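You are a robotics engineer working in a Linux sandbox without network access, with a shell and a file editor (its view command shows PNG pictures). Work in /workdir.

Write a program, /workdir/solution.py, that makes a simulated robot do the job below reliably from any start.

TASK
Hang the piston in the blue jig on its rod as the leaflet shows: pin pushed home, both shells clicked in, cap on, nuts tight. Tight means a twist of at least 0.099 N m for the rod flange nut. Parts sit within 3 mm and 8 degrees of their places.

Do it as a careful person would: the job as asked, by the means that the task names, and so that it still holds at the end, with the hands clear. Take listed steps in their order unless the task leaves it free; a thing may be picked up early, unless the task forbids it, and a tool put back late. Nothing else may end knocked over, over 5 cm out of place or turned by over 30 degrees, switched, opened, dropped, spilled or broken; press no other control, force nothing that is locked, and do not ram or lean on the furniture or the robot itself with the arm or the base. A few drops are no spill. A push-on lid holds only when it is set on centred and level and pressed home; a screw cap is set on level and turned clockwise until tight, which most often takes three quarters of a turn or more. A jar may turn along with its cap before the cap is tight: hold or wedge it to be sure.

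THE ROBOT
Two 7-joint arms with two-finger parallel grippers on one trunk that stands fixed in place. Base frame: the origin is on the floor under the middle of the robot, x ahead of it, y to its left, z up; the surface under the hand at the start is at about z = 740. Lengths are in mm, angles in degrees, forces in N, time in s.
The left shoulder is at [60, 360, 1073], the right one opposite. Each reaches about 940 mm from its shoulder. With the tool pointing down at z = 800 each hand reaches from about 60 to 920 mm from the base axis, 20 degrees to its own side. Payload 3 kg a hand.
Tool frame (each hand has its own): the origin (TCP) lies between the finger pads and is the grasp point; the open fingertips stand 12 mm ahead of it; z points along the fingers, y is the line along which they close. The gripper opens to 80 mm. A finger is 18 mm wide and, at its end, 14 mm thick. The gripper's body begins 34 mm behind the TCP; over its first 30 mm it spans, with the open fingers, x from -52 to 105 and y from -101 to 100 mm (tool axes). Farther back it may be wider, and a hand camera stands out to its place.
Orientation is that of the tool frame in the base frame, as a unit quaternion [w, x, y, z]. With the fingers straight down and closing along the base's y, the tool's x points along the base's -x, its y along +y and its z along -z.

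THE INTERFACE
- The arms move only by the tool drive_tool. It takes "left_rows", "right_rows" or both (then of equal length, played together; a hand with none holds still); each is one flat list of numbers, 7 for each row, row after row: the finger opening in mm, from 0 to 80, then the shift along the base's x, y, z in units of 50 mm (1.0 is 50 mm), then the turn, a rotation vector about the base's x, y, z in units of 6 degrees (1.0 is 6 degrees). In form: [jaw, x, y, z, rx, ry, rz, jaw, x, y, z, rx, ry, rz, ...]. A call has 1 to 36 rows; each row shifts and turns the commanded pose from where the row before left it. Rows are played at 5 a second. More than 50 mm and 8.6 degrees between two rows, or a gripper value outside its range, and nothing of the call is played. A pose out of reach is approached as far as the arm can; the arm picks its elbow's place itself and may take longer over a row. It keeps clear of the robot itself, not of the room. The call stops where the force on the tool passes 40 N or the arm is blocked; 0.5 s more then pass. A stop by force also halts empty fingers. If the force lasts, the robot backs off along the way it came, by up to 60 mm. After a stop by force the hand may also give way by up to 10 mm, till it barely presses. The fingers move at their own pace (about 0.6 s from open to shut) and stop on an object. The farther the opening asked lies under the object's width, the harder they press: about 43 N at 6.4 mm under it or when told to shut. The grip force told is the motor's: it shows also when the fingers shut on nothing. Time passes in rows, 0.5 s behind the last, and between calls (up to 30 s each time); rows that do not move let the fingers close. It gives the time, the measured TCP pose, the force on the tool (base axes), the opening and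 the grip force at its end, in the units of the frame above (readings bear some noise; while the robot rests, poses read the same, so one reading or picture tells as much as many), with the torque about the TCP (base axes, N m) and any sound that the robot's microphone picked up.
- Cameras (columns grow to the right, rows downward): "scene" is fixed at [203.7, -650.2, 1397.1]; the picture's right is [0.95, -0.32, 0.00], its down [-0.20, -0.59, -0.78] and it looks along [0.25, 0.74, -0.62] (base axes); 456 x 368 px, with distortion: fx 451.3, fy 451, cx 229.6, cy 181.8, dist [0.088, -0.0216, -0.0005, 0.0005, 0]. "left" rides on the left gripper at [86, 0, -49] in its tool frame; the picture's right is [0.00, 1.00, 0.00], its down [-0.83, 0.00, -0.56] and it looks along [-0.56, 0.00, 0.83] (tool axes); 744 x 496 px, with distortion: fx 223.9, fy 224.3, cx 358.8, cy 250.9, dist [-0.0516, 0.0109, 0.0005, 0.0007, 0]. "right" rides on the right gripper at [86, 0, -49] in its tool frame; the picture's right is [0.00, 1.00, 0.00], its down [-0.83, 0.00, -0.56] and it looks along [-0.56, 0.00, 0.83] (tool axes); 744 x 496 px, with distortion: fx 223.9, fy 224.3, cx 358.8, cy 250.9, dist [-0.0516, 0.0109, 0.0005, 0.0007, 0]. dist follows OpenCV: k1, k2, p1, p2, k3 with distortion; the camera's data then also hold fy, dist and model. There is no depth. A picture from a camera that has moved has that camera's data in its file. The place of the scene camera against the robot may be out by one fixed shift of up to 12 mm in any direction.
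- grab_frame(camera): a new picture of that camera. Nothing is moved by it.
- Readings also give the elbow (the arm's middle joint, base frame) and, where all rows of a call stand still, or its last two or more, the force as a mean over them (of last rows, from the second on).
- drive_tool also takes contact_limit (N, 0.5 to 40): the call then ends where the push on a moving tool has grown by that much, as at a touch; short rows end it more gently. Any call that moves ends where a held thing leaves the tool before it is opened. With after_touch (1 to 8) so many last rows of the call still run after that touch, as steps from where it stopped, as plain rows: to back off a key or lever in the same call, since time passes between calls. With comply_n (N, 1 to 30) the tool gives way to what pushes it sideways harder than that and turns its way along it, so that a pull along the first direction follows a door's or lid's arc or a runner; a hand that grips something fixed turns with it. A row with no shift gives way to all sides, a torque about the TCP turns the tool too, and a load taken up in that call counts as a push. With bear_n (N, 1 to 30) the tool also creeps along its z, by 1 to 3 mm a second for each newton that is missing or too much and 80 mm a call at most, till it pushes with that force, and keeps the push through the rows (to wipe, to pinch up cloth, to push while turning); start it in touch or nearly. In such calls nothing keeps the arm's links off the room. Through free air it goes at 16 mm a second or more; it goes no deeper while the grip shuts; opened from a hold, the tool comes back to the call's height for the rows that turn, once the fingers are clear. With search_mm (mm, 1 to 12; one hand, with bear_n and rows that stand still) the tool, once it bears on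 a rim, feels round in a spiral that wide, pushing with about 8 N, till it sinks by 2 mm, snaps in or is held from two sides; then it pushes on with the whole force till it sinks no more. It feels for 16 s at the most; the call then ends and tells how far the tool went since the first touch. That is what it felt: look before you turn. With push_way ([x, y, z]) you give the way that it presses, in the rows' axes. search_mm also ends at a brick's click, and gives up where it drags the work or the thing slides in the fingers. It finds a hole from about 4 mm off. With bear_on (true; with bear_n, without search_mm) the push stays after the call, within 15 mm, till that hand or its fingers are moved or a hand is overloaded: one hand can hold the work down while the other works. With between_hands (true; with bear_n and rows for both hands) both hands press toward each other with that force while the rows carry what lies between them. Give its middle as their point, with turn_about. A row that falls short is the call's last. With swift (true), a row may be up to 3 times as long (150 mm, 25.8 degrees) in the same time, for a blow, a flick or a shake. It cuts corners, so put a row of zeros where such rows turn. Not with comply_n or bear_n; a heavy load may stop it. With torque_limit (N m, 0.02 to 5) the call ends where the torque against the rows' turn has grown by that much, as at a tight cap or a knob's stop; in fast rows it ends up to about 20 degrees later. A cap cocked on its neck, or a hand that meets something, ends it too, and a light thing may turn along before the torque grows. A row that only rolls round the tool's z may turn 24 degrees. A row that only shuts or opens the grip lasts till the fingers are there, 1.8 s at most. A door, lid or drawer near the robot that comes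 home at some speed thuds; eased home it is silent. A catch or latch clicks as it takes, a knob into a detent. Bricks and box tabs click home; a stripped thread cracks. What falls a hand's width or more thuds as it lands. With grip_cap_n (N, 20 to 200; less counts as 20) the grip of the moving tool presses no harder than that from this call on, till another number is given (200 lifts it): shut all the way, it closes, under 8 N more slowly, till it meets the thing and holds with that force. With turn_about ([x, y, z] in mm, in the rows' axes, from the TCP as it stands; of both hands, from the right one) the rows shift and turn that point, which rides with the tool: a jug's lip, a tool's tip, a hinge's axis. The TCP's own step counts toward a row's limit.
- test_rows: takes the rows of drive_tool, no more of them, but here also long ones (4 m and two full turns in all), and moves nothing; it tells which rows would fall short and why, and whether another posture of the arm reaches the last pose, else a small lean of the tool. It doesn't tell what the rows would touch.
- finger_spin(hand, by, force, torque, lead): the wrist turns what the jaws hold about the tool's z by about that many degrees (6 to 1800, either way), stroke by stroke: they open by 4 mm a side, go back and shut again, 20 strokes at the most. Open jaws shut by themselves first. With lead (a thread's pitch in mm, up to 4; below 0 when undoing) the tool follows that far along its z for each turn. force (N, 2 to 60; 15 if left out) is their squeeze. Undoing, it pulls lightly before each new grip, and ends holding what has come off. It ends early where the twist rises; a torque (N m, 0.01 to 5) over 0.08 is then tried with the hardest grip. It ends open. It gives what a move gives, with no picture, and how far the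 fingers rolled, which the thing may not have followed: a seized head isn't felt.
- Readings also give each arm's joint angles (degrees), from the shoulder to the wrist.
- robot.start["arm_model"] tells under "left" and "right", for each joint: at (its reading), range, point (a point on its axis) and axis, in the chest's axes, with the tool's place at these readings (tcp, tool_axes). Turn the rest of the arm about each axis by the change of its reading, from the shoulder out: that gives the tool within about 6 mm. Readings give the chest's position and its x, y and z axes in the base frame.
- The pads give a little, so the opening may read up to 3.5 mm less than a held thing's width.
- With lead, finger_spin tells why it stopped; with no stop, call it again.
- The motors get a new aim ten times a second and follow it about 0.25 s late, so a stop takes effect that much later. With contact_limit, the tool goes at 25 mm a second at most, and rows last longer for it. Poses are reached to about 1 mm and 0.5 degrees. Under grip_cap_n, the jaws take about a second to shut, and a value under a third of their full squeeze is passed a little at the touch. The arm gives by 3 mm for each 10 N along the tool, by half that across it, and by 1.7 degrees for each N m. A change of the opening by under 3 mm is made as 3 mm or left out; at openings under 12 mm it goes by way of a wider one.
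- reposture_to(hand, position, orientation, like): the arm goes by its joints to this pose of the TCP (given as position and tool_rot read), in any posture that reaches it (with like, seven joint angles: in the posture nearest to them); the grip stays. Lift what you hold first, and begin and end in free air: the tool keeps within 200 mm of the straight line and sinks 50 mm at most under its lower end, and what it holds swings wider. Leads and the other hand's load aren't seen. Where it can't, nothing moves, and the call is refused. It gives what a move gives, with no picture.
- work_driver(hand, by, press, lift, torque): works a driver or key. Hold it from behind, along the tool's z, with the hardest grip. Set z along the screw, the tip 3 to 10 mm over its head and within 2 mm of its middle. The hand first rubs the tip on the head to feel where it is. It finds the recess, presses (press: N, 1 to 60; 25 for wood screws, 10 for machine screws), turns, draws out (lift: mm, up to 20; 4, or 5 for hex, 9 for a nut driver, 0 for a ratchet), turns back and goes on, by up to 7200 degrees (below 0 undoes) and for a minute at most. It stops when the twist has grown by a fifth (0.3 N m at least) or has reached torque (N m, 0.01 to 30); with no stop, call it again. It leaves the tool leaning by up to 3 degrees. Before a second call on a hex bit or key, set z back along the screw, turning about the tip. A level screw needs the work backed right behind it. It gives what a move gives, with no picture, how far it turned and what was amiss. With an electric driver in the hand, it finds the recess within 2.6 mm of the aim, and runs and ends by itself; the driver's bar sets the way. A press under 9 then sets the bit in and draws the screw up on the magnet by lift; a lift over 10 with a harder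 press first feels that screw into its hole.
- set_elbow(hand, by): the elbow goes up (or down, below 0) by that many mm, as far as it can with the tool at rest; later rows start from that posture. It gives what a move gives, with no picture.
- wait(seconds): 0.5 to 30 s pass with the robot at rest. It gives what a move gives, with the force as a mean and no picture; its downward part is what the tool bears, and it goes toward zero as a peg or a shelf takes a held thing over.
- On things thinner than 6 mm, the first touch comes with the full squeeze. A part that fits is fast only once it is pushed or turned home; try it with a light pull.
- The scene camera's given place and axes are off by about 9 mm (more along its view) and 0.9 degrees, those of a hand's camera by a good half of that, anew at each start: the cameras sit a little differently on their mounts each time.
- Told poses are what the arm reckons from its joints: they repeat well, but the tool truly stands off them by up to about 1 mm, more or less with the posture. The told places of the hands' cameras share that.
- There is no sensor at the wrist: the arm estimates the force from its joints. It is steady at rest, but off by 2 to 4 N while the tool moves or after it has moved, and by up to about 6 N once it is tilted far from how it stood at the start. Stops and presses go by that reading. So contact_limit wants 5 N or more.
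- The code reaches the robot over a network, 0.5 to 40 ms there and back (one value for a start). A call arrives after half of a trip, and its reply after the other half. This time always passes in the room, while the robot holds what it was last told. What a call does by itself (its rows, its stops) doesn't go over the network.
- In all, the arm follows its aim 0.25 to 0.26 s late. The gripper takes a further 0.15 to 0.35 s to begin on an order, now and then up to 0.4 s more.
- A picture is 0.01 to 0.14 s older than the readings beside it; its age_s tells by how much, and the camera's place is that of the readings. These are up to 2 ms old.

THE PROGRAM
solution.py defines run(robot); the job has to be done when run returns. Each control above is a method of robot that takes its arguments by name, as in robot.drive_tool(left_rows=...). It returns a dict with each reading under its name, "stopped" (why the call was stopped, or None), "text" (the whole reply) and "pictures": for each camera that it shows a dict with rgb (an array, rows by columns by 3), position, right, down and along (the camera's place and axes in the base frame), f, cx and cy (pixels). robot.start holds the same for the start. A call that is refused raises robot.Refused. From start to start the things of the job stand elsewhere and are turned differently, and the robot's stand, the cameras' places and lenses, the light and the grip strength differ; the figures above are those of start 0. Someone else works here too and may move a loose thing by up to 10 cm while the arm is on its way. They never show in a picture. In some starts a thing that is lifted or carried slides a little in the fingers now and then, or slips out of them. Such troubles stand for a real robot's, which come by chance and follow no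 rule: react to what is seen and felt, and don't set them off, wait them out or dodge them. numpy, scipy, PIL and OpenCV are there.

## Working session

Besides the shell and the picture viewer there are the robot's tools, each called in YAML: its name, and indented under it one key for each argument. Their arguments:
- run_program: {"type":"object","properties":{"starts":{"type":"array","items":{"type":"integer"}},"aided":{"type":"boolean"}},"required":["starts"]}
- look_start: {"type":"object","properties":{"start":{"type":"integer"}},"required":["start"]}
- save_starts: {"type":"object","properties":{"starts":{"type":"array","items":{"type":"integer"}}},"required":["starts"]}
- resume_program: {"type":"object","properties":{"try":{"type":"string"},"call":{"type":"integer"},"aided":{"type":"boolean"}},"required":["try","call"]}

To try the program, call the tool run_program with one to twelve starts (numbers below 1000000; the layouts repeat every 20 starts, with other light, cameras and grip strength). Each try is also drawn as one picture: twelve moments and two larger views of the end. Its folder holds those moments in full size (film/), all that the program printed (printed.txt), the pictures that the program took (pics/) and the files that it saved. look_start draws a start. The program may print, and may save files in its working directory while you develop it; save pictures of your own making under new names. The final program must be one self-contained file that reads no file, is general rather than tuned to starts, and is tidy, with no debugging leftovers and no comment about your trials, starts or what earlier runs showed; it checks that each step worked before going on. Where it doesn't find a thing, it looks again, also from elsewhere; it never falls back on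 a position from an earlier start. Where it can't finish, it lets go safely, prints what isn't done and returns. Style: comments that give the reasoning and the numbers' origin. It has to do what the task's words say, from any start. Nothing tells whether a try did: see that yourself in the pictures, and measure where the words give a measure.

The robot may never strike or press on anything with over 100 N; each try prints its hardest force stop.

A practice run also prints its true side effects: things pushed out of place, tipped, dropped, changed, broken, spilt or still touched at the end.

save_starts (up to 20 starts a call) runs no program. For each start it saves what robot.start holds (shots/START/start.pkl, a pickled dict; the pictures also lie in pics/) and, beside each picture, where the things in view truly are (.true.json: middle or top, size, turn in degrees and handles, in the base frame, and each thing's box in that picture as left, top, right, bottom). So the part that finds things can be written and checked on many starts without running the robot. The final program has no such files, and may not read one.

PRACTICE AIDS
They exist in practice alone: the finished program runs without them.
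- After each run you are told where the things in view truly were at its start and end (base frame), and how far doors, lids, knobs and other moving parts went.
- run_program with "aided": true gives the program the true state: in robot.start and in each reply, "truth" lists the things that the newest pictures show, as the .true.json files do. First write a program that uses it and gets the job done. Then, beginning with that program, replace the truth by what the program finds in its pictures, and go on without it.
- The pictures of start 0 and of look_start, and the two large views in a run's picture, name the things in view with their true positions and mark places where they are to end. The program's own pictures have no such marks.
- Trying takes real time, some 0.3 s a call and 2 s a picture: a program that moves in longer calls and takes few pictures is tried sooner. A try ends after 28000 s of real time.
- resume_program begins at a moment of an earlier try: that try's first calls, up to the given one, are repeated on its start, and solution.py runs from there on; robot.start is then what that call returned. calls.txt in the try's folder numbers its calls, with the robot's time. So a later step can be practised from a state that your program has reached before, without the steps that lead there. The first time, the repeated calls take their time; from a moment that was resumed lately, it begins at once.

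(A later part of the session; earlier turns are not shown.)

```bash
cd /workdir && cat src/d_vision.py
```

```text
# ---------------------------------------------------------------------------------------------
# Pictures, and fitting the solids' edges to them
# ---------------------------------------------------------------------------------------------


class Body:
    """A pose to be fitted, with the solid that shows it.

    The prior says how far it is expected from where it starts: three shifts and three turns in
    the axes `frame`, about the point `pivot` of the solid. With no prior it stays as it is.
    A held body's pose is in the tool's frame.
    """

    def __init__(self, solid, T, prior=None, frame=np.eye(3), pivot=(0, 0, 0), held=False):
        self.solid, self.T, self.home, self.held = solid, T.copy(), T.copy(), held
        self.prior = None if prior is None else np.array(prior, float)
        self.frame, self.pivot = frame[:3, :3], np.array(pivot, float)
        self.score = 0.0

    def placed(self, view):
        return view.tool @ self.T if self.held else self.T

    def again(self, nudge=np.zeros(6)):
        """A copy to be fitted anew from where this one has got to, or from a step beside."""
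        body = Body(self.solid, self.T, self.prior, self.frame, self.pivot, self.held)
        body.step(np.asarray(nudge, float))
        body.home = body.T
        return body

    def offset(self):
        moved = apply(self.T, self.pivot) - apply(self.home, self.pivot)
        return np.r_[moved @ self.frame, turn_of(self.T @ inv(self.home)) @ self.frame]

    def step(self, d):
        centre = apply(self.T, self.pivot)
        change = pose(centre + self.frame @ d[:3], turn(self.frame @ d[3:])) @ pose(-centre)
        self.T = change @ self.T


def doubled(v):
    """Flat vectors at twice their angle, and with their length squared."""
    x, y = v[..., 0], v[..., 1]
    return np.stack([x * x - y * y, 2 * x * y], -1)


def told_camera(picture):
    axes = np.array([picture[k] for k in ("right", "down", "along")], float).T
    return pose(picture["position"], squared(axes))


class View:
    """One picture of a hand camera. The mount (a Body) holds that camera's error."""

    def __init__(self, picture, tool, opening, mount):
        self.told, self.tool, self.opening, self.mount = told_camera(picture), tool, opening, mount
        self.focal = np.array([picture["f"], picture.get("fy", picture["f"])])
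        self.middle = np.array([picture["cx"], picture["cy"]])
        self.dist = np.array(picture.get("dist", np.zeros(5)), float)
        rgb = picture["rgb"].astype(np.float32)
        # A common brightness, so that one scale of edge strength serves every exposure.
        self.rgb = cv2.GaussianBlur(rgb * (125 / max(np.percentile(rgb, 75), 30)), (0, 0), 0.6)
        self.size = np.array(rgb.shape[1::-1])
        self.hand = Body(hand_solid(opening), np.eye(4), held=True)
        # Each pixel's edge as a vector at twice its angle: the two sides of a thin wall add up,
        # and speckles cancel. Its length goes from 0 for grain (slope 1) to 1 (slope over 10).
        slopes = [cv2.Sobel(self.rgb, cv2.CV_32F, *d, scale=1 / 8) for d in ((1, 0), (0, 1))]
        edges = doubled(np.stack(slopes, -1)).sum(2)
        self.edges = edges / (norm(edges) + 25)[..., None]

    @property
    def camera(self):
        return self.told @ self.mount.T

    def adrift(self):
        """This view with a mount of its own, which may shift as far as the arm's place is off."""
        view = copy(self)
        view.mount = Body(None, self.mount.T, (1.2, 1.2, 1.2, 0.01, 0.01, 0.01))
        return view

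    def pixels(self, X):
        """Where points in the camera's frame appear."""
        z = np.maximum(X[..., 2], 1e-3)
        x, y = np.clip(X[..., 0] / z, -3, 3), np.clip(X[..., 1] / z, -3, 3)
        k1, k2, p1, p2, k3 = self.dist
        r = x * x + y * y
        g = 1 + r * (k1 + r * (k2 + r * k3))
        bent = np.stack([x * g + 2 * p1 * x * y + p2 * (r + 2 * x * x),
                         y * g + p1 * (r + 2 * y * y) + 2 * p2 * x * y], -1)
        return bent * self.focal + self.middle

    def project(self, P):
        return self.pixels(apply(inv(self.camera), P))

    def inside(self, uv, margin=5):
        return ((uv > margin) & (uv < self.size - 1 - margin)).all(-1)

    def sample(self, uv, image=None):
        u, v = (np.atleast_2d(uv[..., k]).astype(np.float32) for k in (0, 1))
        return cv2.remap(self.rgb if image is None else image, u, v, cv2.INTER_LINEAR)

    def shows(self, P, screens):
        """Which of the points (base frame) are in the picture and behind none of the screens."""
        keep = self.inside(self.project(P))
        for screen in screens:
            i, back = np.flatnonzero(keep), inv(screen.placed(self))
            keep[i] = ~screen.solid.hides(apply(back, P[i]), apply(back, self.camera[:3, 3]))
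        return keep

    def uncovered(self, screens):
        """A mask that is 0 where the picture shows the hand or one of the screens, else 1."""
        mask = np.ones(self.rgb.shape[:2], np.uint8)
        share = np.arange(4)[:, None] / 4      # the lens bends long edges, so they are cut up
        for screen in (*screens, self.hand):
            to_camera = inv(self.camera) @ screen.placed(self)
            for faces in (f for p in screen.solid.prisms if not p.floor for f in p.faces()):
                X = apply(to_camera, faces)
                X = X[X[..., 2].min(1) > 5, :, None]
                for face in self.pixels(X + share * (np.roll(X, -1, 1) - X)):
                    cv2.fillPoly(mask, [face.reshape(-1, 2).round().astype(np.int32)], 0)
        return cv2.erode(mask, np.ones((5, 5), np.uint8), borderValue=0).astype(np.float32)

    def edge_near(self, uv, normal, reach):
        """Offset along the normal and strength of the likeliest edge within reach pixels."""
        at = np.arange(-reach - 1, reach + 1.01, 0.5)
        line = uv[:, None] + at[:, None] * normal[:, None]
        aside = (normal[:, ::-1] * (1, -1))[:, None]
        profile = sum(self.sample(line + k * aside) for k in (-1, 0, 1)) / 3
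        slope = norm(profile[:, 2:] - profile[:, :-2])
        left, mid, right = slope[:, :-2], slope[:, 1:-1], slope[:, 2:]
        merit = ((mid > left) & (mid >= right)) * np.sqrt(mid) * np.exp(-(at[2:-2] / reach) ** 2)
        best = np.arange(len(uv)), merit.argmax(1)
        a, b, c = left[best], mid[best], right[best]
        offset = at[2:-2][best[1]] + 0.25 * (a - c) / np.minimum(a - 2 * b + c, -1e-6)
        return np.clip(offset, -reach, reach), b * (merit[best] > 0)


def edge_points(body, view, others, spacing=1.8):
    """Points of the body's edges that the view should show: own place, pixel and normal there."""
    T, solid = body.placed(view), body.solid
    eye = apply(inv(T), view.camera[:3, 3])
    P, along = solid.outline(eye, spacing * norm(eye - solid.middle) / view.focal[0])
    screens = [b for b in others if b is not body] + [view.hand] * bool(solid.prisms)
    keep = view.shows(apply(T, P), screens)
    P, along = P[keep], along[keep]
    uv = view.project(apply(T, P))
    return P, uv, unit(view.project(apply(T, P + 0.1 * along)) - uv)[:, ::-1] * (1, -1)


def match_edges(body, view, others, reach):
    """Edge points of the body, the picture's edges nearest to them, normals and weights."""
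    P, uv, normal = edge_points(body, view, others)
    if len(P) < 3:
        return None
    offset, strength = view.edge_near(uv, normal, reach)
    found = uv + normal * offset[:, None]
    parallel = np.clip((unit(view.sample(found, view.edges)[0]) * doubled(normal)).sum(1), 0, 1)
    # Grain gives slopes of about 2 a pixel; from 14 on an edge counts in full.
    return P, found, normal, np.clip((strength - 2.5) / 11.5, 0, 1) * np.sqrt(parallel)


def agreement(body, views, screens, masks=None):
    """How well the pictures show the body's edges: 0.4 to 0.7 if it is there, else under 0.4.

    Edges that cross the body's own count against it. Where a mask is 0 nothing counts for it.
    """
    total, count = 0.0, 20      # a handful of points may lie on edges by chance
    for k, view in enumerate(views):
        _, uv, normal = edge_points(body, view, screens)
        if len(uv):
            along = (view.sample(uv, view.edges)[0] * doubled(normal)).sum(1)
            total += along @ view.sample(uv, masks[k])[0] if masks else along.sum()
            count += len(uv)
    return float(total / count)


def fit(bodies, views, reaches=(5, 3, 2, 1.5), screens=(), mounts=(), masks=None):
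    """Move the bodies (and camera mounts) till their edges lie on the pictures' edges.

    Leaves each body's agreement with the pictures in its score. Returns the first body.
    """
    free = [b for b in (*bodies, *mounts) if b.prior is not None]
    slot = {id(b): slice(6 * k, 6 * k + 6) for k, b in enumerate(free)}
    for reach in reaches:
        matches = [(b, v, m) for b in bodies for v in views
                   for m in [match_edges(b, v, (*bodies, *screens), reach)] if m]
        for _ in range(3):
            H, g = np.zeros((6 * len(free),) * 2), np.zeros(6 * len(free))
            for b, v, (P, uv, normal, weight) in matches:
                T, camera = b.placed(v), v.camera
                W = apply(T, P)
                X = apply(inv(camera), W)
                now = v.pixels(X)
                miss = ((now - uv) * normal).sum(1)
                slope = np.stack([((v.pixels(X + d) - now) * normal).sum(1)
                                  for d in np.eye(3) * 0.05], 1) / 0.05
                J = np.zeros((len(P), len(g)))
                if id(b) in slot:
                    world = slope @ camera[:3, :3].T
                    axes = v.tool[:3, :3] @ b.frame if b.held else b.frame
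                    lever = np.radians(np.cross(W - apply(T, b.pivot), world))
                    J[:, slot[id(b)]] = np.c_[world @ axes, lever @ axes]
                if id(v.mount) in slot:
                    axes = v.mount.T[:3, :3].T
                    lever = np.radians(np.cross(X, slope))
                    J[:, slot[id(v.mount)]] = -np.c_[slope @ axes, lever @ axes]
                # Neighbouring points err together, so each counts as if good to a pixel only.
                w = weight / (1 + (miss / (0.3 * reach)) ** 2)
                H += (J.T * w) @ J
                g += J.T @ (w * miss)
            for b in free:
                s = slot[id(b)]
                H[s, s] += np.diag(b.prior ** -2)
                g[s] += b.offset() / b.prior ** 2
            change = np.linalg.solve(H, -g)
            for b in free:
                b.step(change[slot[id(b)]])
    for b in bodies:
        b.score = agreement(b, views, (*bodies, *screens), masks)
    return bodies[0]


def settle(body, views, screens, masks=None, reaches=(4, 2.5, 1.5)):
    """Fit one body. Of a few near pictures the last one rules: the hand goes on from there."""
    others = [view.adrift() for view in views[:-1]] if len(views) <= 3 else []
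    return fit([body], others + views[len(others):], reaches, screens,
               [view.mount for view in others], masks)


def refit(body, views, screens, nudges=(), masks=None):
    """Fit the body anew. Starts that are nudged off it, either way, win only if clearly better."""
    same = settle(body.again(), views, screens, masks)
    others = [settle(body.again(sign * np.array(nudge)), views, screens, masks, (6, 4, 2.5, 1.5))
              for nudge in nudges for sign in (1, -1)]
    return max([same, *others], key=lambda b: b.score + 0.03 * (b is same))


def hemisphere(count):
    """Evenly spread directions with z >= 0 (a golden spiral)."""
    z, a = (np.arange(count) + 0.5) / count, np.arange(count) * 2.39996
    return np.c_[np.sqrt(1 - z * z) * np.cos(a), np.sqrt(1 - z * z) * np.sin(a), z]


class Search:
    """Looks for one solid in a patch of the room (centre, half sizes in x and y).

    The pictures' edges are carried into grids at several heights over the bench, or over the
    floors that lie on it. An edge that truly lies at a grid's height falls on the same cells
    from all sides, so the solid is found by sliding its edge points over these grids.
    """

    # Edge directions are rounded to these: level ones every 15 degrees, and sloping ones.
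    DIRECTIONS = np.vstack([np.c_[arc(1, 0, 165, 12), np.zeros(12)], hemisphere(36)[8:]])

    def __init__(self, solid, views, masks, centre, half, cell, floors=()):
        self.solid, self.views, self.cell, self.layers, self.tensors = solid, views, cell, {}, {}
        self.shape = (2 * np.array(half) / cell).astype(int) + 1
        # The solid's middle lies in the patch; its edges may stand out of it by this many cells.
        self.margin = int(norm(solid.a - solid.middle).max() / cell) + 2
        size = self.shape + 2 * self.margin
        self.grid = np.stack([*(np.indices(size) - self.margin) * cell, np.zeros(size)], -1)
        self.grid += np.asarray(centre, float) - (*half, 0)
        cells = self.grid.reshape(-1, 3)
        for body, prism in ((b, p) for b in floors for p in b.solid.prisms if p.floor):
            cells[prism.contains(apply(inv(body.T), cells)[:, :2]), 2] = centre[2] + prism.hi
        self.images = []
        for view, clear in zip(views, masks):
            # Edges are widened to half a cell, or they would fall between the cells.
            blur = 0.45 * cell * view.focal[0] / norm(view.camera[:3, 3] - centre)
            edges = cv2.GaussianBlur(view.edges * clear[..., None], (0, 0), blur)
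            self.images.append(np.dstack([edges, clear]))

    def tensor(self, level):
        """Q for each cell, such that d Q d says how well an edge along d is seen there."""
        if level not in self.tensors:
            total, count = 0, 0
            for view, image in zip(self.views, self.images):
                X = apply(inv(view.camera) @ shift(0, 0, level * self.cell), self.grid)
                X = X.astype(np.float32)
                c, s, clear = np.moveaxis(view.sample(view.pixels(X), image), -1, 0)
                x, y = (X[..., k] / np.maximum(X[..., 2], 1) for k in (0, 1))
                # Near pictures count more: they show finer detail.
                weight = (X[..., 2] > 20) / (1 + (X * X).sum(-1) / 350 ** 2)
                c, s = (k * weight / np.sqrt(1 + x * x + y * y) for k in (c, s))
                xz, yz, zz = c * x + s * y, s * x - c * y, c * (y * y - x * x) - 2 * s * x * y
                R = view.camera[:3, :3].astype(np.float32)
                total += np.stack([-c, -s, xz, -s, c, yz, xz, yz, zz], -1) @ np.kron(R, R).T
                count += weight * clear
            # A place that hardly any picture shows gets little evidence.
            self.tensors[level] = total / (count + 0.1 * len(self.views))[..., None]
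        return self.tensors[level]

    def layer(self, level, k):
        if (level, k) not in self.layers:
            d = self.DIRECTIONS[k]
            self.layers[level, k] = self.tensor(level) @ np.outer(d, d).ravel().astype(np.float32)
        return self.layers[level, k]

    def places(self, rest, yaws, count=3, lifts=(0,), points=70):
        """The best (strength, pose) with the solid lying as in `rest`, or `lifts` cells higher."""
        rest = shift(*-apply(rest, self.solid.middle)[:2], 0) @ rest
        # The template holds what is seen from above and from four sides, 30 degrees off.
        eyes = apply(inv(rest), np.vstack([[0, 0, 400], np.c_[circle(200, n=4), [350] * 4]]))
        step = 10 * len(self.solid.outline(eyes[1], 2.0)[0]) / points
        P, along = map(np.vstack, zip(*[self.solid.outline(eye, step, (k + 0.5) / 5)
                                        for k, eye in enumerate(eyes)]))
        best, which = np.full(self.shape, -99, np.float32), np.zeros(self.shape, int)
        poses, (w, h) = [], self.shape
        for yaw in yaws:
            T = rz(yaw) @ rest
            cells = np.round(apply(T, P) / self.cell).astype(int) + (self.margin, self.margin, 0)
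            kinds = np.abs(along @ T[:3, :3].T @ self.DIRECTIONS.T).argmax(1)
            for lift in lifts:
                score = np.zeros(self.shape, np.float32)
                for (i, j, level), k in zip(cells.tolist(), kinds.tolist()):
                    score += self.layer(level + lift, k)[i:i + w, j:j + h]
                np.putmask(which, score > best, len(poses))
                np.maximum(best, score, out=best)
                poses.append(shift(0, 0, lift * self.cell) @ T)
        peaks = np.argwhere(best == ndimage.maximum_filter(best, 7))
        peaks = peaks[np.argsort(-best[tuple(peaks.T)])[:count]]
        patch = self.grid[self.margin:, self.margin:]
        return [(float(best[i, j]) / len(P), pose(patch[i, j]) @ poses[which[i, j]])
                for i, j in peaks]


def mount_from_pads(view):
    """The camera's shift on its mount (up to 20 mm) under which the finger pads lie on edges."""
    to_camera = inv(view.told) @ view.tool
    P, along = pad_solid(view.opening).outline(inv(to_camera)[:3, 3], 2.0)
    X = apply(to_camera, P)
    wanted = -doubled(unit(view.pixels(apply(to_camera, P + 0.1 * along)) - view.pixels(X)))
    edges = cv2.GaussianBlur(view.edges, (0, 0), 0.8)
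    across = np.arange(-16, 17)
    shifts = np.stack(np.meshgrid(across, across, np.arange(-20, 21, 1.5)), -1).reshape(-1, 3)
    merit = (view.sample(view.pixels(X - shifts[:, None]), edges) * wanted).sum((1, 2))
    return pose(shifts[merit.argmax()])


def warmth(shell, views, screens):
    """How much redder than blue a shell's faces look: copper 0.25 to 0.4, silver under 0.1."""
    wall = np.vstack([arc(r, -160, -20, 9) for r in (SADDLE, LINING)])
    P = apply(shell.T, np.c_[np.zeros(len(wall)), wall])
    seen = [v.sample(v.project(P))[0][v.shows(P, [shell, v.hand, *screens])] for v in views]
    rgb = np.vstack(seen)
    return float(np.median((rgb[:, 0] - rgb[:, 2]) / (rgb.sum(1) + 20))) if len(rgb) else 0.0
```

```bash
cd /workdir && cat src/c_kin.py src/e_kinds.py
```

```text
# ---------------------------------------------------------------------------------------------
# Arm kinematics, from the arm model that the robot gives at the start
# ---------------------------------------------------------------------------------------------


class Chain:
    """Forward and inverse kinematics of one arm, for many postures at once."""

    def __init__(self, model, chest):
        self.at = np.array(model["at"], float)
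        self.lo, self.hi = np.array(model["range"], float).T
        self.points = apply(chest, model["point"])
        self.axes = unit(np.array(model["axis"], float)) @ chest[:3, :3].T
        self.tool = chest @ pose(model["tcp"], squared(np.array(model["tool_axes"]).T))
        self.cross = np.cross(np.eye(3), self.axes[:, None])

    def forward(self, q):
        """Tool poses, and each joint's point and axis, for postures q (n x 7)."""
        a = np.radians(q - self.at)[:, :, None, None]
        turns = np.eye(3) + np.sin(a) * self.cross + (1 - np.cos(a)) * (self.cross @ self.cross)
        R, p = np.tile(np.eye(3), (len(q), 1, 1)), np.zeros((len(q), 3))
        points, axes = np.empty((2, len(q), 7, 3))
        for j in range(7):
            points[:, j], axes[:, j] = R @ self.points[j] + p, R @ self.axes[j]
            R = R @ turns[:, j]
            p = points[:, j] - R @ self.points[j]
        T = np.tile(np.eye(4), (len(q), 1, 1))
        T[:, :3, :3], T[:, :3, 3] = R @ self.tool[:3, :3], R @ self.tool[:3, 3] + p
        return T, points, axes

    def strain(self, q):
        """How awkward postures are, and its slope: joints near their ends, a straight wrist."""
        u = (2 * q - self.lo - self.hi) / (self.hi - self.lo)
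        straight = np.exp(-(q[:, 5] / 20) ** 2)
        cost = (u ** 8).sum(1) * 2 + 0.4 * (u[:, [0, 2, 4]] ** 2).sum(1) + straight
        slope = 16 * u ** 7
        slope[:, [0, 2, 4]] += 0.8 * u[:, [0, 2, 4]]
        slope *= 2 / (self.hi - self.lo)
        slope[:, 5] -= straight * q[:, 5] / 200
        return cost, slope

    def inverse(self, goals, q, rounds=45, ease=True):
        """Postures for the tool poses, from the seeds q, and which of them get there."""
        q = np.array(q, float)
        for k in range(rounds + 1):
            T, points, axes = self.forward(q)
            spin = Rotation.from_matrix(goals[:, :3, :3] @ T[:, :3, :3].transpose(0, 2, 1))
            # 300 mm of shift weigh as much as one radian: about the length of a link.
            miss = np.c_[(goals[:, :3, 3] - T[:, :3, 3]) / 300, spin.as_rotvec()]
            if k == rounds:
                return q, norm(miss) < 0.004
            Jt = np.concatenate([np.cross(axes, T[:, None, :3, 3] - points) / 300, axes], 2)
            J = Jt.transpose(0, 2, 1)
            free = np.zeros_like(q)
            if ease and k < rounds - 6:
                free = np.clip(-25 * self.strain(q)[1], -0.15, 0.15)
            rest = miss[..., None] - J @ free[..., None]
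            step = (Jt @ np.linalg.solve(J @ Jt + 0.002 * np.eye(6), rest))[..., 0] + free
            step /= np.maximum(1, np.abs(step).max(1, keepdims=True) / 0.4)
            q = np.clip(q + np.degrees(step), self.lo + 5, self.hi - 5)

    def reach(self, goals):
        """The easiest posture for each tool pose, and its strain (inf where none gets there)."""
        # The elbow upright or swung either way, and the last joint in either half of its range.
        seeds = np.array([[j1, 10, j3, 120, j5, 50, j7] for j7 in (-130, 30)
                          for j1, j3, j5 in ((15, 0, 0), (50, -40, 50), (10, 30, -80))], float)
        q, there = self.inverse(np.repeat(goals, len(seeds), 0), np.tile(seeds, (len(goals), 1)))
        cost = self.strain(q)[0]
        cost[~there | (cost > 1.5)] = np.inf    # beyond that the joints leave no room to work
        best = np.arange(len(goals)) * len(seeds) + cost.reshape(-1, len(seeds)).argmin(1)
        return q[best], cost[best]

    def course(self, q0, q1):
        """Postures from q0 to q1, about 80 degrees apart, that keep the TCP on a straight line."""
        q = np.linspace(q0, q1, 2 + int(np.abs(q1 - q0).max() / 80))
        tools = self.forward(q)[0]
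        tools[:, :3, 3] = np.linspace(tools[0, :3, 3], tools[-1, :3, 3], len(q))
        on_line, there = self.inverse(tools, q, 20, ease=False)
        return np.where(there[:, None], on_line, q)

    def balls(self, q):
        """Centres and radii of balls that cover the forearm and the wrist."""
        T, points, axes = self.forward(q)
        elbow, wrist, tcp, back = points[:, 3], points[:, 4], T[:, :3, 3], -T[:, :3, 2]
        centres = [wrist + s * (elbow - wrist) for s in (0, 0.2, 0.4, 0.7, 1)]
        # The forearm holds the wrist from one side, by a plate.
        centres += [centre - 72 * axes[:, 5] for centre in centres[:2]]
        centres += [tcp + d * back for d in (130, 170, 210, 250)]
        return np.stack(centres, 1), np.array([55, 55, 60, 65, 75, 56, 50] + [50] * 4)


# ---------------------------------------------------------------------------------------------
# Room for the hand
# ---------------------------------------------------------------------------------------------

# The half of the hand at y >= 0 as boxes in the tool frame: a finger in three pieces (y from its
# pad), the gripper's body, the box on its back and the camera on its stalk.
HAND_LO = np.array([[-9, 0, -6], [-9.5, 6, -15], [-10.5, 9, -34],
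                    [-25, 0, -135], [-52, 0, -95], [25, 0, -90]])
HAND_HI = np.array([[9, 14.4, 12.2], [9.5, 21, -6], [10.5, 26, -15],
                    [25, 104, -34], [-25, 18, -42], [107, 25, -35]])
IS_FINGER = np.array([1, 1, 1, 0, 0, 0])
SPARE = 4.5 * (1 - IS_FINGER)       # the body is measured less well than the fingers
FAR = 40.0                          # clearances are not told apart beyond this


def hand_boxes(count, shut, opened):
    """The hand's boxes with the fingers anywhere between two openings, for `count` poses."""
    lo, hi = (np.tile(corner, (count, 1, 1)) for corner in (HAND_LO, HAND_HI))
    lo[..., 1] += np.outer(np.broadcast_to(shut, count) / 2, IS_FINGER)
    hi[..., 1] += np.outer(np.broadcast_to(opened, count) / 2, IS_FINGER)
    return lo, hi


def hand_height(tools, opened):
    """The z of the hand's lowest point at each tool pose."""
    lo, hi = hand_boxes(len(tools), 0, opened)
    up = tools[:, None, 2, :3].copy()
    up[..., 1] = -np.abs(up[..., 1])
    return (tools[:, None, 2, 3] + np.minimum(up * lo, up * hi).sum(2) - SPARE).min(1)


class Room:
    """What is in the way at one moment: a cloud of points, and all that is under a floor."""

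    def __init__(self, floor, bodies):
        self.floor = floor
        self.points = np.vstack([apply(b.T, b.solid.skin) for b in bodies] + [[0, 0, -1000]])
        self.tree = cKDTree(self.points)

    def for_hand(self, tools, shut, opened, swept=0.0):
        """The hand's distance from the points at each pose, and over `swept` mm back along z."""
        lo, hi = hand_boxes(len(tools), shut, opened)
        lo[..., 2] -= swept
        clear = np.full(len(tools), FAR)
        for i, tool in enumerate(tools):
            centre = apply(tool, (0, 0, -70 - swept / 2))
            near = self.tree.query_ball_point(centre, 125 + FAR + swept / 2)
            if near:
                P = (self.points[near] - tool[:3, 3]) @ tool[:3, :3]
                P[:, 1] = np.abs(P[:, 1])
                out = np.maximum(np.maximum(lo[i, :, None] - P, P - hi[i, :, None]), 0)
                clear[i] = min(FAR, (np.sqrt((out * out).sum(2).min(1)) - SPARE).min())
        return clear

    def for_balls(self, centres, radii=0.0):
        """Clearance of each set of balls (or points) from the points and the floor."""
        distance = self.tree.query(centres, distance_upper_bound=FAR + np.max(radii))[0]
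        return np.minimum((np.minimum(distance, centres[..., 2] - self.floor) - radii).min(-1), FAR)


# ---------------------------------------------------------------------------------------------
# How the parts can lie and be held
# ---------------------------------------------------------------------------------------------

TIGHTEST = 0.8          # least clearance of the hand: the arm is only good to about that
STAND_OFF = 45.0        # the hand comes in and goes out along its z over this distance
LET_GO = 8.0            # the jaws open by this much to let go
MOVE = 10.0             # the cost of picking a part up once; a strained posture costs 2 to 4
TIP_EDGE = shift(8.75, 0, -12.2)    # the TCP, from the tips' edge away from the camera
DOWN = ry(180)          # the tool pointing down, its camera toward the robot

# How far a fit may move a part that lies flat, one that may roll, and one that leans on something.
FLAT, ROLLING = (4, 4, 0.3, 0.05, 0.05, 10), (4, 4, 0.3, 3, 0.05, 10)
# A fit can catch on the wrong edge; it is then freed by one of these steps along the bench.
NUDGES = [(3, 0, 0, 0, 0, 0), (0, 3, 0, 0, 0, 0), (0, 0, 0, 0, 0, 6), (0, 0, 0, 0, 0, 15)]
LEANING, SEATED = (5, 5, 5, 15, 15, 15), (2, 2, 3, 3, 3, 5)

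# A grip: the tool's pose in the part's frame. Only a final one can bring the part to its place.
Grip = namedtuple("Grip", "T width cost final")
# A way of lying, with the poses from which the part falls into it: (turn off it, height, cost).
Rest = namedtuple("Rest", "T prior drops", defaults=(FLAT, ()))


def grips(point, axis, leans, depth, width, cost=0.0, final=False, aside=0.0):
    """Grips that close along one axis of the part, with the camera on either side.

    The point lies `depth` ahead of the TCP. At a lean of 180 the tool comes from the part's +z
    (from its -y when it closes along z).
    """
    across = {"x": rz(90), "y": np.eye(4), "z": rx(90)}[axis]
    return [Grip(shift(*point) @ across @ ry(lean) @ shift(aside, 0, -depth) @ rz(side),
                 width, cost, final) for lean in leans for side in (0, 180)]


class Kind:
    """A sort of part.

    Its twins are the turns that leave it as it was. The jaws come at it `slack` wider than it
    is. It is searched for in grids of `cell` mm.
    """

    def __init__(self, solid, twins, all_grips, rests, slack, cell=1.5):
        self.solid, self.twins, self.slack, self.cell = solid, np.array(twins), slack, cell
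        # Leave out the grips in which the part itself would reach the gripper's body.
        itself = Room(-np.inf, [Body(solid, np.eye(4))])
        usable = [g for g in all_grips if itself.for_hand(g.T[None], 200, 200)[0] > 0]
        self.grips = np.array([twin @ g.T for g in usable for twin in twins])
        self.width, self.cost, self.final = (np.repeat(x, len(twins))
                                             for x in list(zip(*usable))[1:])
        self.rests = [rest._replace(
            T=solid.grounded(rest.T),
            drops=[(shift(0, 0, height) @ solid.grounded(off @ rest.T), height, cost)
                   for off, height, cost in [(np.eye(4), 0, 0), *rest.drops]]) for rest in rests]
        # Which grips take the part out of each way of lying, and at what cost they leave it there.
        self.takes = np.array([self.off_bench(rest.T, slack) for rest in self.rests])
        self.leaves = np.array([
            np.min([self.any_twin(np.where(self.off_bench(T, LET_GO), cost, np.inf))
                    for T, _, cost in rest.drops], 0) for rest in self.rests])

    def off_bench(self, T, slack):
        return hand_height(T @ self.grips, self.width + slack) >= TIGHTEST

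    def any_twin(self, costs):
        """Once the part is held, a grip is as good as the best of its twins."""
        return np.repeat(costs.reshape(-1, len(self.twins)).min(1), len(self.twins))

    def route(self, finals, home=None):
        """What is still to pay from each way of lying, and from each grip by putting it down.

        The route ends with one of the grips that have a cost in `finals`, or lying as `home`.
        """
        to_go = np.where(np.arange(len(self.rests)) == home, 0, np.inf)
        for _ in range(len(self.rests) + 1):
            after = (self.leaves + to_go[:, None]).min(0)
            by_grip = MOVE + self.cost + np.minimum(after, finals)
            to_go = np.minimum(to_go, np.where(self.takes, by_grip, np.inf).min(1))
        return to_go, after

    @cached_property
    def tilts(self):
        """Poses for the ways it may lean on something low, about 16 degrees apart."""
        ups = []
        for up in np.vstack([hemisphere(80), -hemisphere(80)]):
            if not ups or (self.twins[:, :3, :3] @ up @ np.transpose(ups)).max() < 0.98:
                ups.append(up)
        turns = [turn(unit(np.cross(up, (0, 0, 1))) * angle(up, (0, 0, 1))) for up in ups]
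        poses = [self.solid.grounded(pose(R=R)) for R in turns]
        return [T for T in poses if apply(T, self.solid.middle)[2] < 45]


HALF_TURN = [np.eye(4), rz(180)]

# The rod is held across its shank. With the camera on the small end's side, a lean of 122 keeps
# the camera over the bench when the rod stands; on the other side, 108 keeps it off the studs.
ROD_KIND = Kind(ROD, HALF_TURN, [
    *grips((0, 0, 57), "y", [122], 6, 22.8, 0.5, final=True),
    *grips((0, 0, 62), "y", [108], 5, 23.3, final=True),
    *grips((0, 0, 62), "y", [55, 90], 7, 23.3),
    *grips((0, 0, 0), "y", [55, 90, 125], 7, 27, 3),
], [Rest(ry(90))], slack=18, cell=2.5)

# The pin is held by its last 9 mm, so that most of it can enter the piston.
PIN_KIND = Kind(PIN, [flip @ rx(a) for flip in HALF_TURN for a in range(0, 360, 15)], [
    *grips((-30, 0, 8), "y", [153], 0, 18, final=True),
    *grips((-29, 0, 8), "y", [160], 0, 18, 0.5, final=True),
    *grips((-20, 0, 0), "y", [90, 135], 8, 18),
    *grips((0, 0, 0), "y", [180], 6, 18),
], [Rest(np.eye(4)), Rest(ry(90))], slack=24)

# A shell can only be fitted while held by the edges of one end, and these are only free when it
# lies on its back. From its edge it is tipped over, held across its ends; the camera's stalk
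# keeps that turn 16 degrees short, and it falls the rest. It settles rolled by 11 degrees.
SHELL_OVERLAP = 5.5
SHELL_KIND = Kind(SHELL, HALF_TURN, [
    *grips((0, 21.4, -0.8), "x", [180], 12.2 - SHELL_OVERLAP, 18, final=True),
    *grips((0, 21.4, -0.8), "x", [169, 191], 12.2 - SHELL_OVERLAP, 18, 0.5, final=True),
    *grips((-13, 0, -1), "y", [138], 0, 45),
    *grips((-10, 0, -3), "y", [90], 0, 45),
    *grips((-12, 0, -2), "y", [55, 70, 115], 0, 45, 0.5),
    *grips((0, 0, -3), "y", [180], 7, 45),
    *grips((0, 0, -21.4), "x", [0, 45], 6, 18, 0.5),
    *[g._replace(T=rx(a) @ g.T) for a in range(-60, 61, 30)
      for g in grips((-3, 0, -21.4), "z", [60, 90, 120], 7, 2, 1.0)],
], [Rest(ry(90)),
    Rest(rx(11), ROLLING, [(ry(16) @ rx(-11), 0, 0.5), (rx(94), 0, 3)]),
    Rest(rx(180))], slack=13)

# The cap is held at one lug, the pads a little toward the side they come from. It is turned over
# in two quarter turns, standing on its end in between.
CAP_KIND = Kind(CAP, HALF_TURN, [
    *[g for lean in range(0, 360, 12)
      for g in grips((0, 30, 14 - 3 * np.cos(np.radians(lean))), "x", [lean], 4, 22,
                     final=abs(lean - 180) <= 48)],
    *grips((0, 31, 14), "z", range(0, 360, 15), 8, CAP_HEIGHT, 0.5),
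], [Rest(rx(180)), Rest(rx(90)), Rest(np.eye(4)), Rest(ry(90))], slack=14, cell=2.0)
BORE_UP = 0

# A nut that lies on its side or on its head is tipped by 62 degrees, past its balance at about
# 50. It is so small that it has to be held in a corner of the pads for that.
NUT_KIND = Kind(NUT, [rz(a) for a in range(0, 360, 60)], [
    *grips((0, 0, 6), "y", [180], 9.2, 13, final=True),
    *[g for lean, off in product((160, 145), (-4, -10.5))
      for g in grips((off, 0, 1.8), "y", [lean], 12.2, 13, 1, aside=-9)],
    *grips((0, 0, 6), "y", [0], 9.2, 15),
    *grips((0, 0, 6), "x", [90], 9.2, 15),
    *[g for aside in (-5.5, 5.5) for g in grips((0, 0, 6), "x", [40, 130], 8.9, 15, aside=aside)],
], [*[Rest(T, FLAT, [(rx(a), 3, 1) for a in (-28, 28)]) for T in (np.eye(4), rx(90))],
    Rest(rx(180))], slack=16)
```

```bash
cd /workdir && cat src/f_scene.py src/g_arm.py
```

```text
# ---------------------------------------------------------------------------------------------
# What is known of the bench
# ---------------------------------------------------------------------------------------------

TOLD_BENCH = 740.0      # the height that the robot's description gives
OVER_ALL = 270.0        # nothing on the bench is taller than the leaflet
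DOUBTFUL, SURE = 0.33, 0.45     # scores: true fits seldom lie under the one, false over the other


class Setback(Exception):
    """Something went wrong in a way from which the step can be tried again."""


class Part:
    def __init__(self, name, kind, copper=None):
        self.name, self.kind, self.solid, self.copper = name, kind, kind.solid, copper
        self.body = None    # where it lies, or how it is held; None while it is lost
        self.last = None    # the point where it was lost
        self.seat = self.route = None   # where it is to go and how, once it is its turn

    @property
    def middle(self):
        return apply(self.body.T, self.solid.middle)

    def lying(self, T, prior):
        level = rz(np.degrees(np.arctan2(T[1, 0], T[0, 0])))
        return Body(self.solid, T, prior, level, self.solid.middle)

    def looks_like(self, body, views, screens):
        """The two shells differ only in colour."""
        return self.copper is None or self.copper == (warmth(body, views, screens) > 0.16)

    def lose(self, tool=np.eye(4)):
        self.last, self.body = apply(tool, self.middle), None


class Scene:
    """The things that stay where they are (the growing assembly too), and the loose parts."""

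    def __init__(self, parts):
        self.floor = TOLD_BENCH + OVER_ALL      # till the jig is found
        self.fixed, self.loose = {}, list(parts)
        self.decoys = []    # what passed for a part from afar, but not from near

    def bodies(self, *without):
        known = [*self.fixed.values(), *(part.body for part in self.loose)]
        return [b for b in known if b and b not in without]

    def room(self, *without):
        return Room(self.floor, [b for b in self.bodies(*without) if not b.held])

    def beside_jig(self, dx, dy, dz=0.0):
        return self.fixed["jig"].T[:3, 3] + (dx, dy, dz)

    def on_bench(self, point):
        """Well away from its edges, which run 245 mm before the jig and 305 mm to its left."""
        dx, dy, _ = point - self.beside_jig(0, 0)
        return dx > -205 and dy < 260

    def find_jig(self, view):
        """Look for the jig, roughly, in one picture from high up."""
        centre = 600, view.camera[1, 3], TOLD_BENCH
        search = Search(JIG, [view], [view.uncovered([])], centre, (330, 330), 3.0)
        strength, T = search.places(np.eye(4), range(-20, 21, 4), points=150)[0]
        if strength < 0.18:     # other things on the bench reach 0.17 at most
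            return False
        self.floor = TOLD_BENCH
        # Till it is seen, the leaflet is taken to stand as near behind the jig as it can.
        self.fixed = {"jig": Body(JIG, T), "piston": Body(PISTON, T @ shift(0, 0, BORE_HEIGHT)),
                      "leaflet": Body(LEAFLET, shift(125, 0, 0) @ pose(T[:3, 3])),
                      "neighbour": Body(NEIGHBOUR, pose(T[:3, 3]))}
        return True

    def calibrate(self, views):
        """Fit the jig, the piston and the cameras' mounts together.

        The finger pads fix each camera's shift, and the jig seen from all sides its turn.
        """
        mounts = list({id(view.mount): view.mount for view in views}.values())
        pads = Body(pad_solid(views[0].opening), np.eye(4), held=True)
        jig = Body(JIG, self.fixed["jig"].T, (10, 10, 2, 0.01, 0.01, 3))
        fit([jig, pads], views, (6, 4, 3, 2), [self.fixed["piston"]], mounts)
        # The pictures give the height to about 1 mm; a told height that agrees is the better one.
        if abs(jig.T[2, 3] - TOLD_BENCH) < 3:
            jig.T[2, 3] = TOLD_BENCH
        jig = Body(JIG, jig.T, (3, 3, 0.01, 0.01, 0.01, 1))
        piston = Body(PISTON, jig.T @ shift(0, 0, BORE_HEIGHT), (1, 1, 0.3, 0.01, 0.01, 2))
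        fit([jig, piston, pads], views, (3, 2, 1.5), mounts=mounts)
        self.floor = jig.T[2, 3]
        self.fixed.update(jig=jig, piston=piston)
        return min(jig.score, piston.score) > DOUBTFUL

    def find_fixtures(self, views):
        """Find the leaflet, the tray and the pin's board, which the hands have to keep off."""
        for name, solid, centre, half, cell, yaws in (
                ("leaflet", LEAFLET, (180, 0), (150, 200), 4.0, range(-30, 31, 2)),
                ("tray", TRAY, (-20, -100), (260, 440), 3.0, range(0, 180, 4)),
                ("board", BOARD, (-20, -50), (260, 360), 2.5, range(0, 360, 3))):
            screens = self.bodies(self.fixed.get(name))
            masks = [view.uncovered(screens) for view in views]
            search = Search(solid, views, masks, self.beside_jig(*centre), half, cell)
            found = [(strength, fit([Body(solid, T, FLAT)], views, (5, 3, 2), screens))
                     for strength, T in search.places(np.eye(4), yaws, points=90)]
            best = max(found, key=lambda f: f[0] + f[1].score / 2)[1]
            if best.score > DOUBTFUL:
                self.fixed[name] = best

    def take_stock(self, views):
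        """Look in pictures of the whole work place for the fixtures, and for each lost part."""
        self.find_fixtures(views)
        for part in self.loose:
            if part.body is None:
                self.locate(part, views, self.beside_jig(-20, -50), (260, 360))

    def expected(self, part):
        """Where the part is likely to be, each pose with a bonus over what a search finds."""
        guesses = []
        if part.body:
            guesses.append((part.body.again(), 0.04 if part.body.prior[2] < LEANING[2] else -0.06))
        elif part.seat and part.last is not None:
            # One that was lost right over its seat may have fallen into it.
            guesses += [(body, 0.04) for body in part.seat.landings(part)
                        if norm((part.last - apply(body.T, part.solid.middle))[:2]) < 20]
        if part.kind is PIN_KIND and "board" in self.fixed:
            # The pin mirrors what is round it, so its edges mislead; its rails are more exact.
            board = self.fixed["board"].T
            guesses += [(Body(PIN, board @ shift(x, 0, 0) @ PIN_ON_BOARD, (4, *[0.01] * 5), board),
                         0.15) for x in range(-15, 16, 5)]
        return guesses

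    def locate(self, part, views, centre, half):
        """Find the part within half (x, y) of the centre; tell whether it was found."""
        kind, screens = part.kind, self.bodies(part.body) + self.decoys
        masks = [view.uncovered(screens) for view in views]
        centre = np.r_[centre[:2], self.floor]
        radius = norm(part.solid.a - part.solid.middle).max()

        def search(cell, rests, lifts, count):
            grid = Search(part.solid, views, masks, centre, half, cell, self.fixed.values())
            yaws = np.arange(0, 180, np.degrees(2 * cell / radius))     # two cells at the far end
            # Most parts look much the same when turned by half, so both ways get their chance.
            places = [(strength + bonus / 2, part.lying(T, prior), bonus)
                      for (rest, prior, bonus), way in product(rests, (0, 180))
                      for strength, T in grid.places(rest, yaws + way, 3, lifts)]
            return [place[1:] for place in sorted(places, key=lambda p: -p[0])[:count]]

        def judge(guesses):
            for body, bonus in guesses:
                # Searched guesses could borrow the edges of other things.
                settle(body, views, screens, masks if bonus < 0.04 else None)
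                if body.score > DOUBTFUL and part.looks_like(body, views, screens):
                    yield body.score + bonus, body

        near = [(body, bonus) for body, bonus in self.expected(part)
                if (np.abs(apply(body.T, part.solid.middle) - centre)[:2] < half).all()]
        # The first way of lying is the usual one.
        level = [(rest.T, rest.prior, -0.04 * (k > 0)) for k, rest in enumerate(kind.rests)]
        guesses = near + search(kind.cell, level, [0], 8)
        found = list(judge(guesses))
        if max([merit for merit, _ in found], default=0) < SURE:
            # It may lean on something, or lie on the board or the jig's plate.
            leaning = [(T, LEANING, -0.08) for T in [rest.T for rest in kind.rests] + kind.tilts]
            found += judge([(part.lying(body.T, LEANING), -0.08) for body, _ in guesses[:3]]
                           + search(kind.cell + 1, leaning, range(5), 12))
        if found:
            body = max(found, key=lambda f: f[0])[1]
            start = apply(body.home, part.solid.skin)[:, 2].min()
            if body.prior[5] >= FLAT[5]:
                body = refit(body, views, screens, NUDGES, masks)
            # The pictures' heights are good to 1 mm; what the part lies on is known better.
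            lowest = apply(body.T, part.solid.skin)[:, 2].min()
            body.T[2, 3] += max(self.floor, start if body.prior[2] < 1 else lowest) - lowest
            part.body = body
        return bool(found)


# ---------------------------------------------------------------------------------------------
# One arm
# ---------------------------------------------------------------------------------------------

TOUCH = 8.0     # a touch: the force reading wanders by up to 6 N when the tool is tilted


class Arm:
    """Moves in absolute poses. `aim` follows the commanded pose, from which rows are counted."""

    def __init__(self, robot, side, readings, sounds):
        self.robot, self.side, self.readings, self.sounds = robot, side, readings, sounds
        self.sign = 1 if side == "left" else -1
        chest = pose(readings["chest position"], squared(np.array(readings["chest axes"]).T))
        self.chain = Chain(readings["arm_model"][side], chest)
        self.mount = Body(None, np.eye(4), (6, 6, 6, 0.7, 0.7, 0.7))
        self.tool_in_camera = inv(told_camera(readings["pictures"][side])) @ self.tool
        self.aim, self.jaw, self.parked = self.tool, 80.0, False
        self.part, self.held_width = None, 0.0
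        self.way_out = None     # a free pose, while the hand is in among things

    @property
    def tool(self):
        w, *xyz = self.readings[self.side + "_tool_rot"]
        R = Rotation.from_quat([*xyz, w]).as_matrix()
        return pose(self.readings[self.side + "_position"], R)

    @property
    def joints(self):
        return np.array(self.readings[self.side + "_joint angles"], float)

    @property
    def width(self):
        return float(self.readings[self.side + "_width"])

    def call(self, control, **arguments):
        """Run one of the robot's controls, and return why it stopped ("" if it did not)."""
        try:
            reply = getattr(self.robot, control)(**arguments)
        except self.robot.Refused as refusal:
            return f"refused: {refusal}"
        self.readings.update(reply)
        self.sounds.append(str(reply.get("heard", "")))
        stopped = reply["stopped"] or ""
        if self.part and ("left the tool" in stopped or self.width < self.held_width / 2):
            part, self.part, self.aim = self.part, None, self.tool
            part.lose(self.tool)
            raise Setback(f"the {part.name} slipped out of the fingers")
        return stopped

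    def drive(self, row, count=1, **options):
        rows = [float(x) for x in (self.jaw, *row)] * count
        return self.call("drive_tool", **{self.side + "_rows": rows}, **options)

    def look(self):
        picture = self.robot.grab_frame(camera=self.side)["pictures"][self.side]
        # The arm may still creep a little after a move; the picture's own data are the newest.
        return View(picture, told_camera(picture) @ self.tool_in_camera, self.width, self.mount)

    def set_jaw(self, opening):
        self.jaw = float(np.clip(opening, 0, 80))
        if abs(self.width - self.jaw) > 1.5:
            self.drive(np.zeros(6))

    def line(self, goal, step, **options):
        """Rows along the straight way to the goal; 8 degrees a row is just under the limit."""
        start = self.aim
        d, w = goal[:3, 3] - start[:3, 3], turn_of(goal @ inv(start))
        count = int(np.ceil(max(norm(d) / step, norm(w) / 8, 1)))
        self.aim = goal
        for done in range(0, count, 36):
            stopped = self.drive(np.r_[d / 50, w / 6] / count, min(36, count - done), **options)
            if "as much as was asked" in stopped:
                # After a touch the commanded pose lies on the line, as far along as the tool.
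                share = np.clip((self.tool[:3, 3] - start[:3, 3]) @ d / (d @ d + 1e-6), 0, 1)
                self.aim = pose(start[:3, 3] + share * d, turn(share * w) @ start[:3, :3])
                return True
            if stopped:
                self.aim = self.tool
                if "contact_limit" in options and "passed its limit" in stopped:
                    return True
                raise Setback(f"the {self.side} arm was stopped ({stopped[:80]})")
        return False

    def glide(self, goal):
        """Straight through free air. The arm lands within 1 mm; a wider miss is made good once."""
        for limit in (1.6, 4.0):
            self.line(goal, 25 if self.part else 40)
            if np.max(gap(self.tool, goal)) < limit:
                return
            self.aim = self.tool
        raise Setback(f"the {self.side} arm fell short")

    def creep(self, goal, force=TOUCH, step=4.0):
        """Slowly toward the goal; tell whether a touch of that force ended the move."""
        return self.line(goal, step, contact_limit=force)

    def swing(self, goal, posture):
        """By the joints; tell whether the robot found a way."""
        x, y, z, w = Rotation.from_matrix(goal[:3, :3]).as_quat().tolist()
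        stopped = self.call("reposture_to", hand=self.side, position=goal[:3, 3].tolist(),
                            orientation=[w, x, y, z], like=posture.tolist())
        there = not stopped and np.max(gap(self.tool, goal)) < 5
        self.aim = goal if there else self.tool
        return there

    def withdraw(self):
        if self.way_out is not None:
            goal, self.way_out = self.way_out, None
            self.glide(goal)

    def clearance(self, room, tools):
        """The least room that the hand and what it holds have at any of these poses."""
        least = min(room.for_hand(tools, self.width, self.width).min(),
                    hand_height(tools, self.width).min() - room.floor)
        if self.part:
            skin = apply(self.part.body.T, self.part.solid.skin[::3])
            least = min(least, room.for_balls(apply_all(tools, skin)).min())
        return least
```

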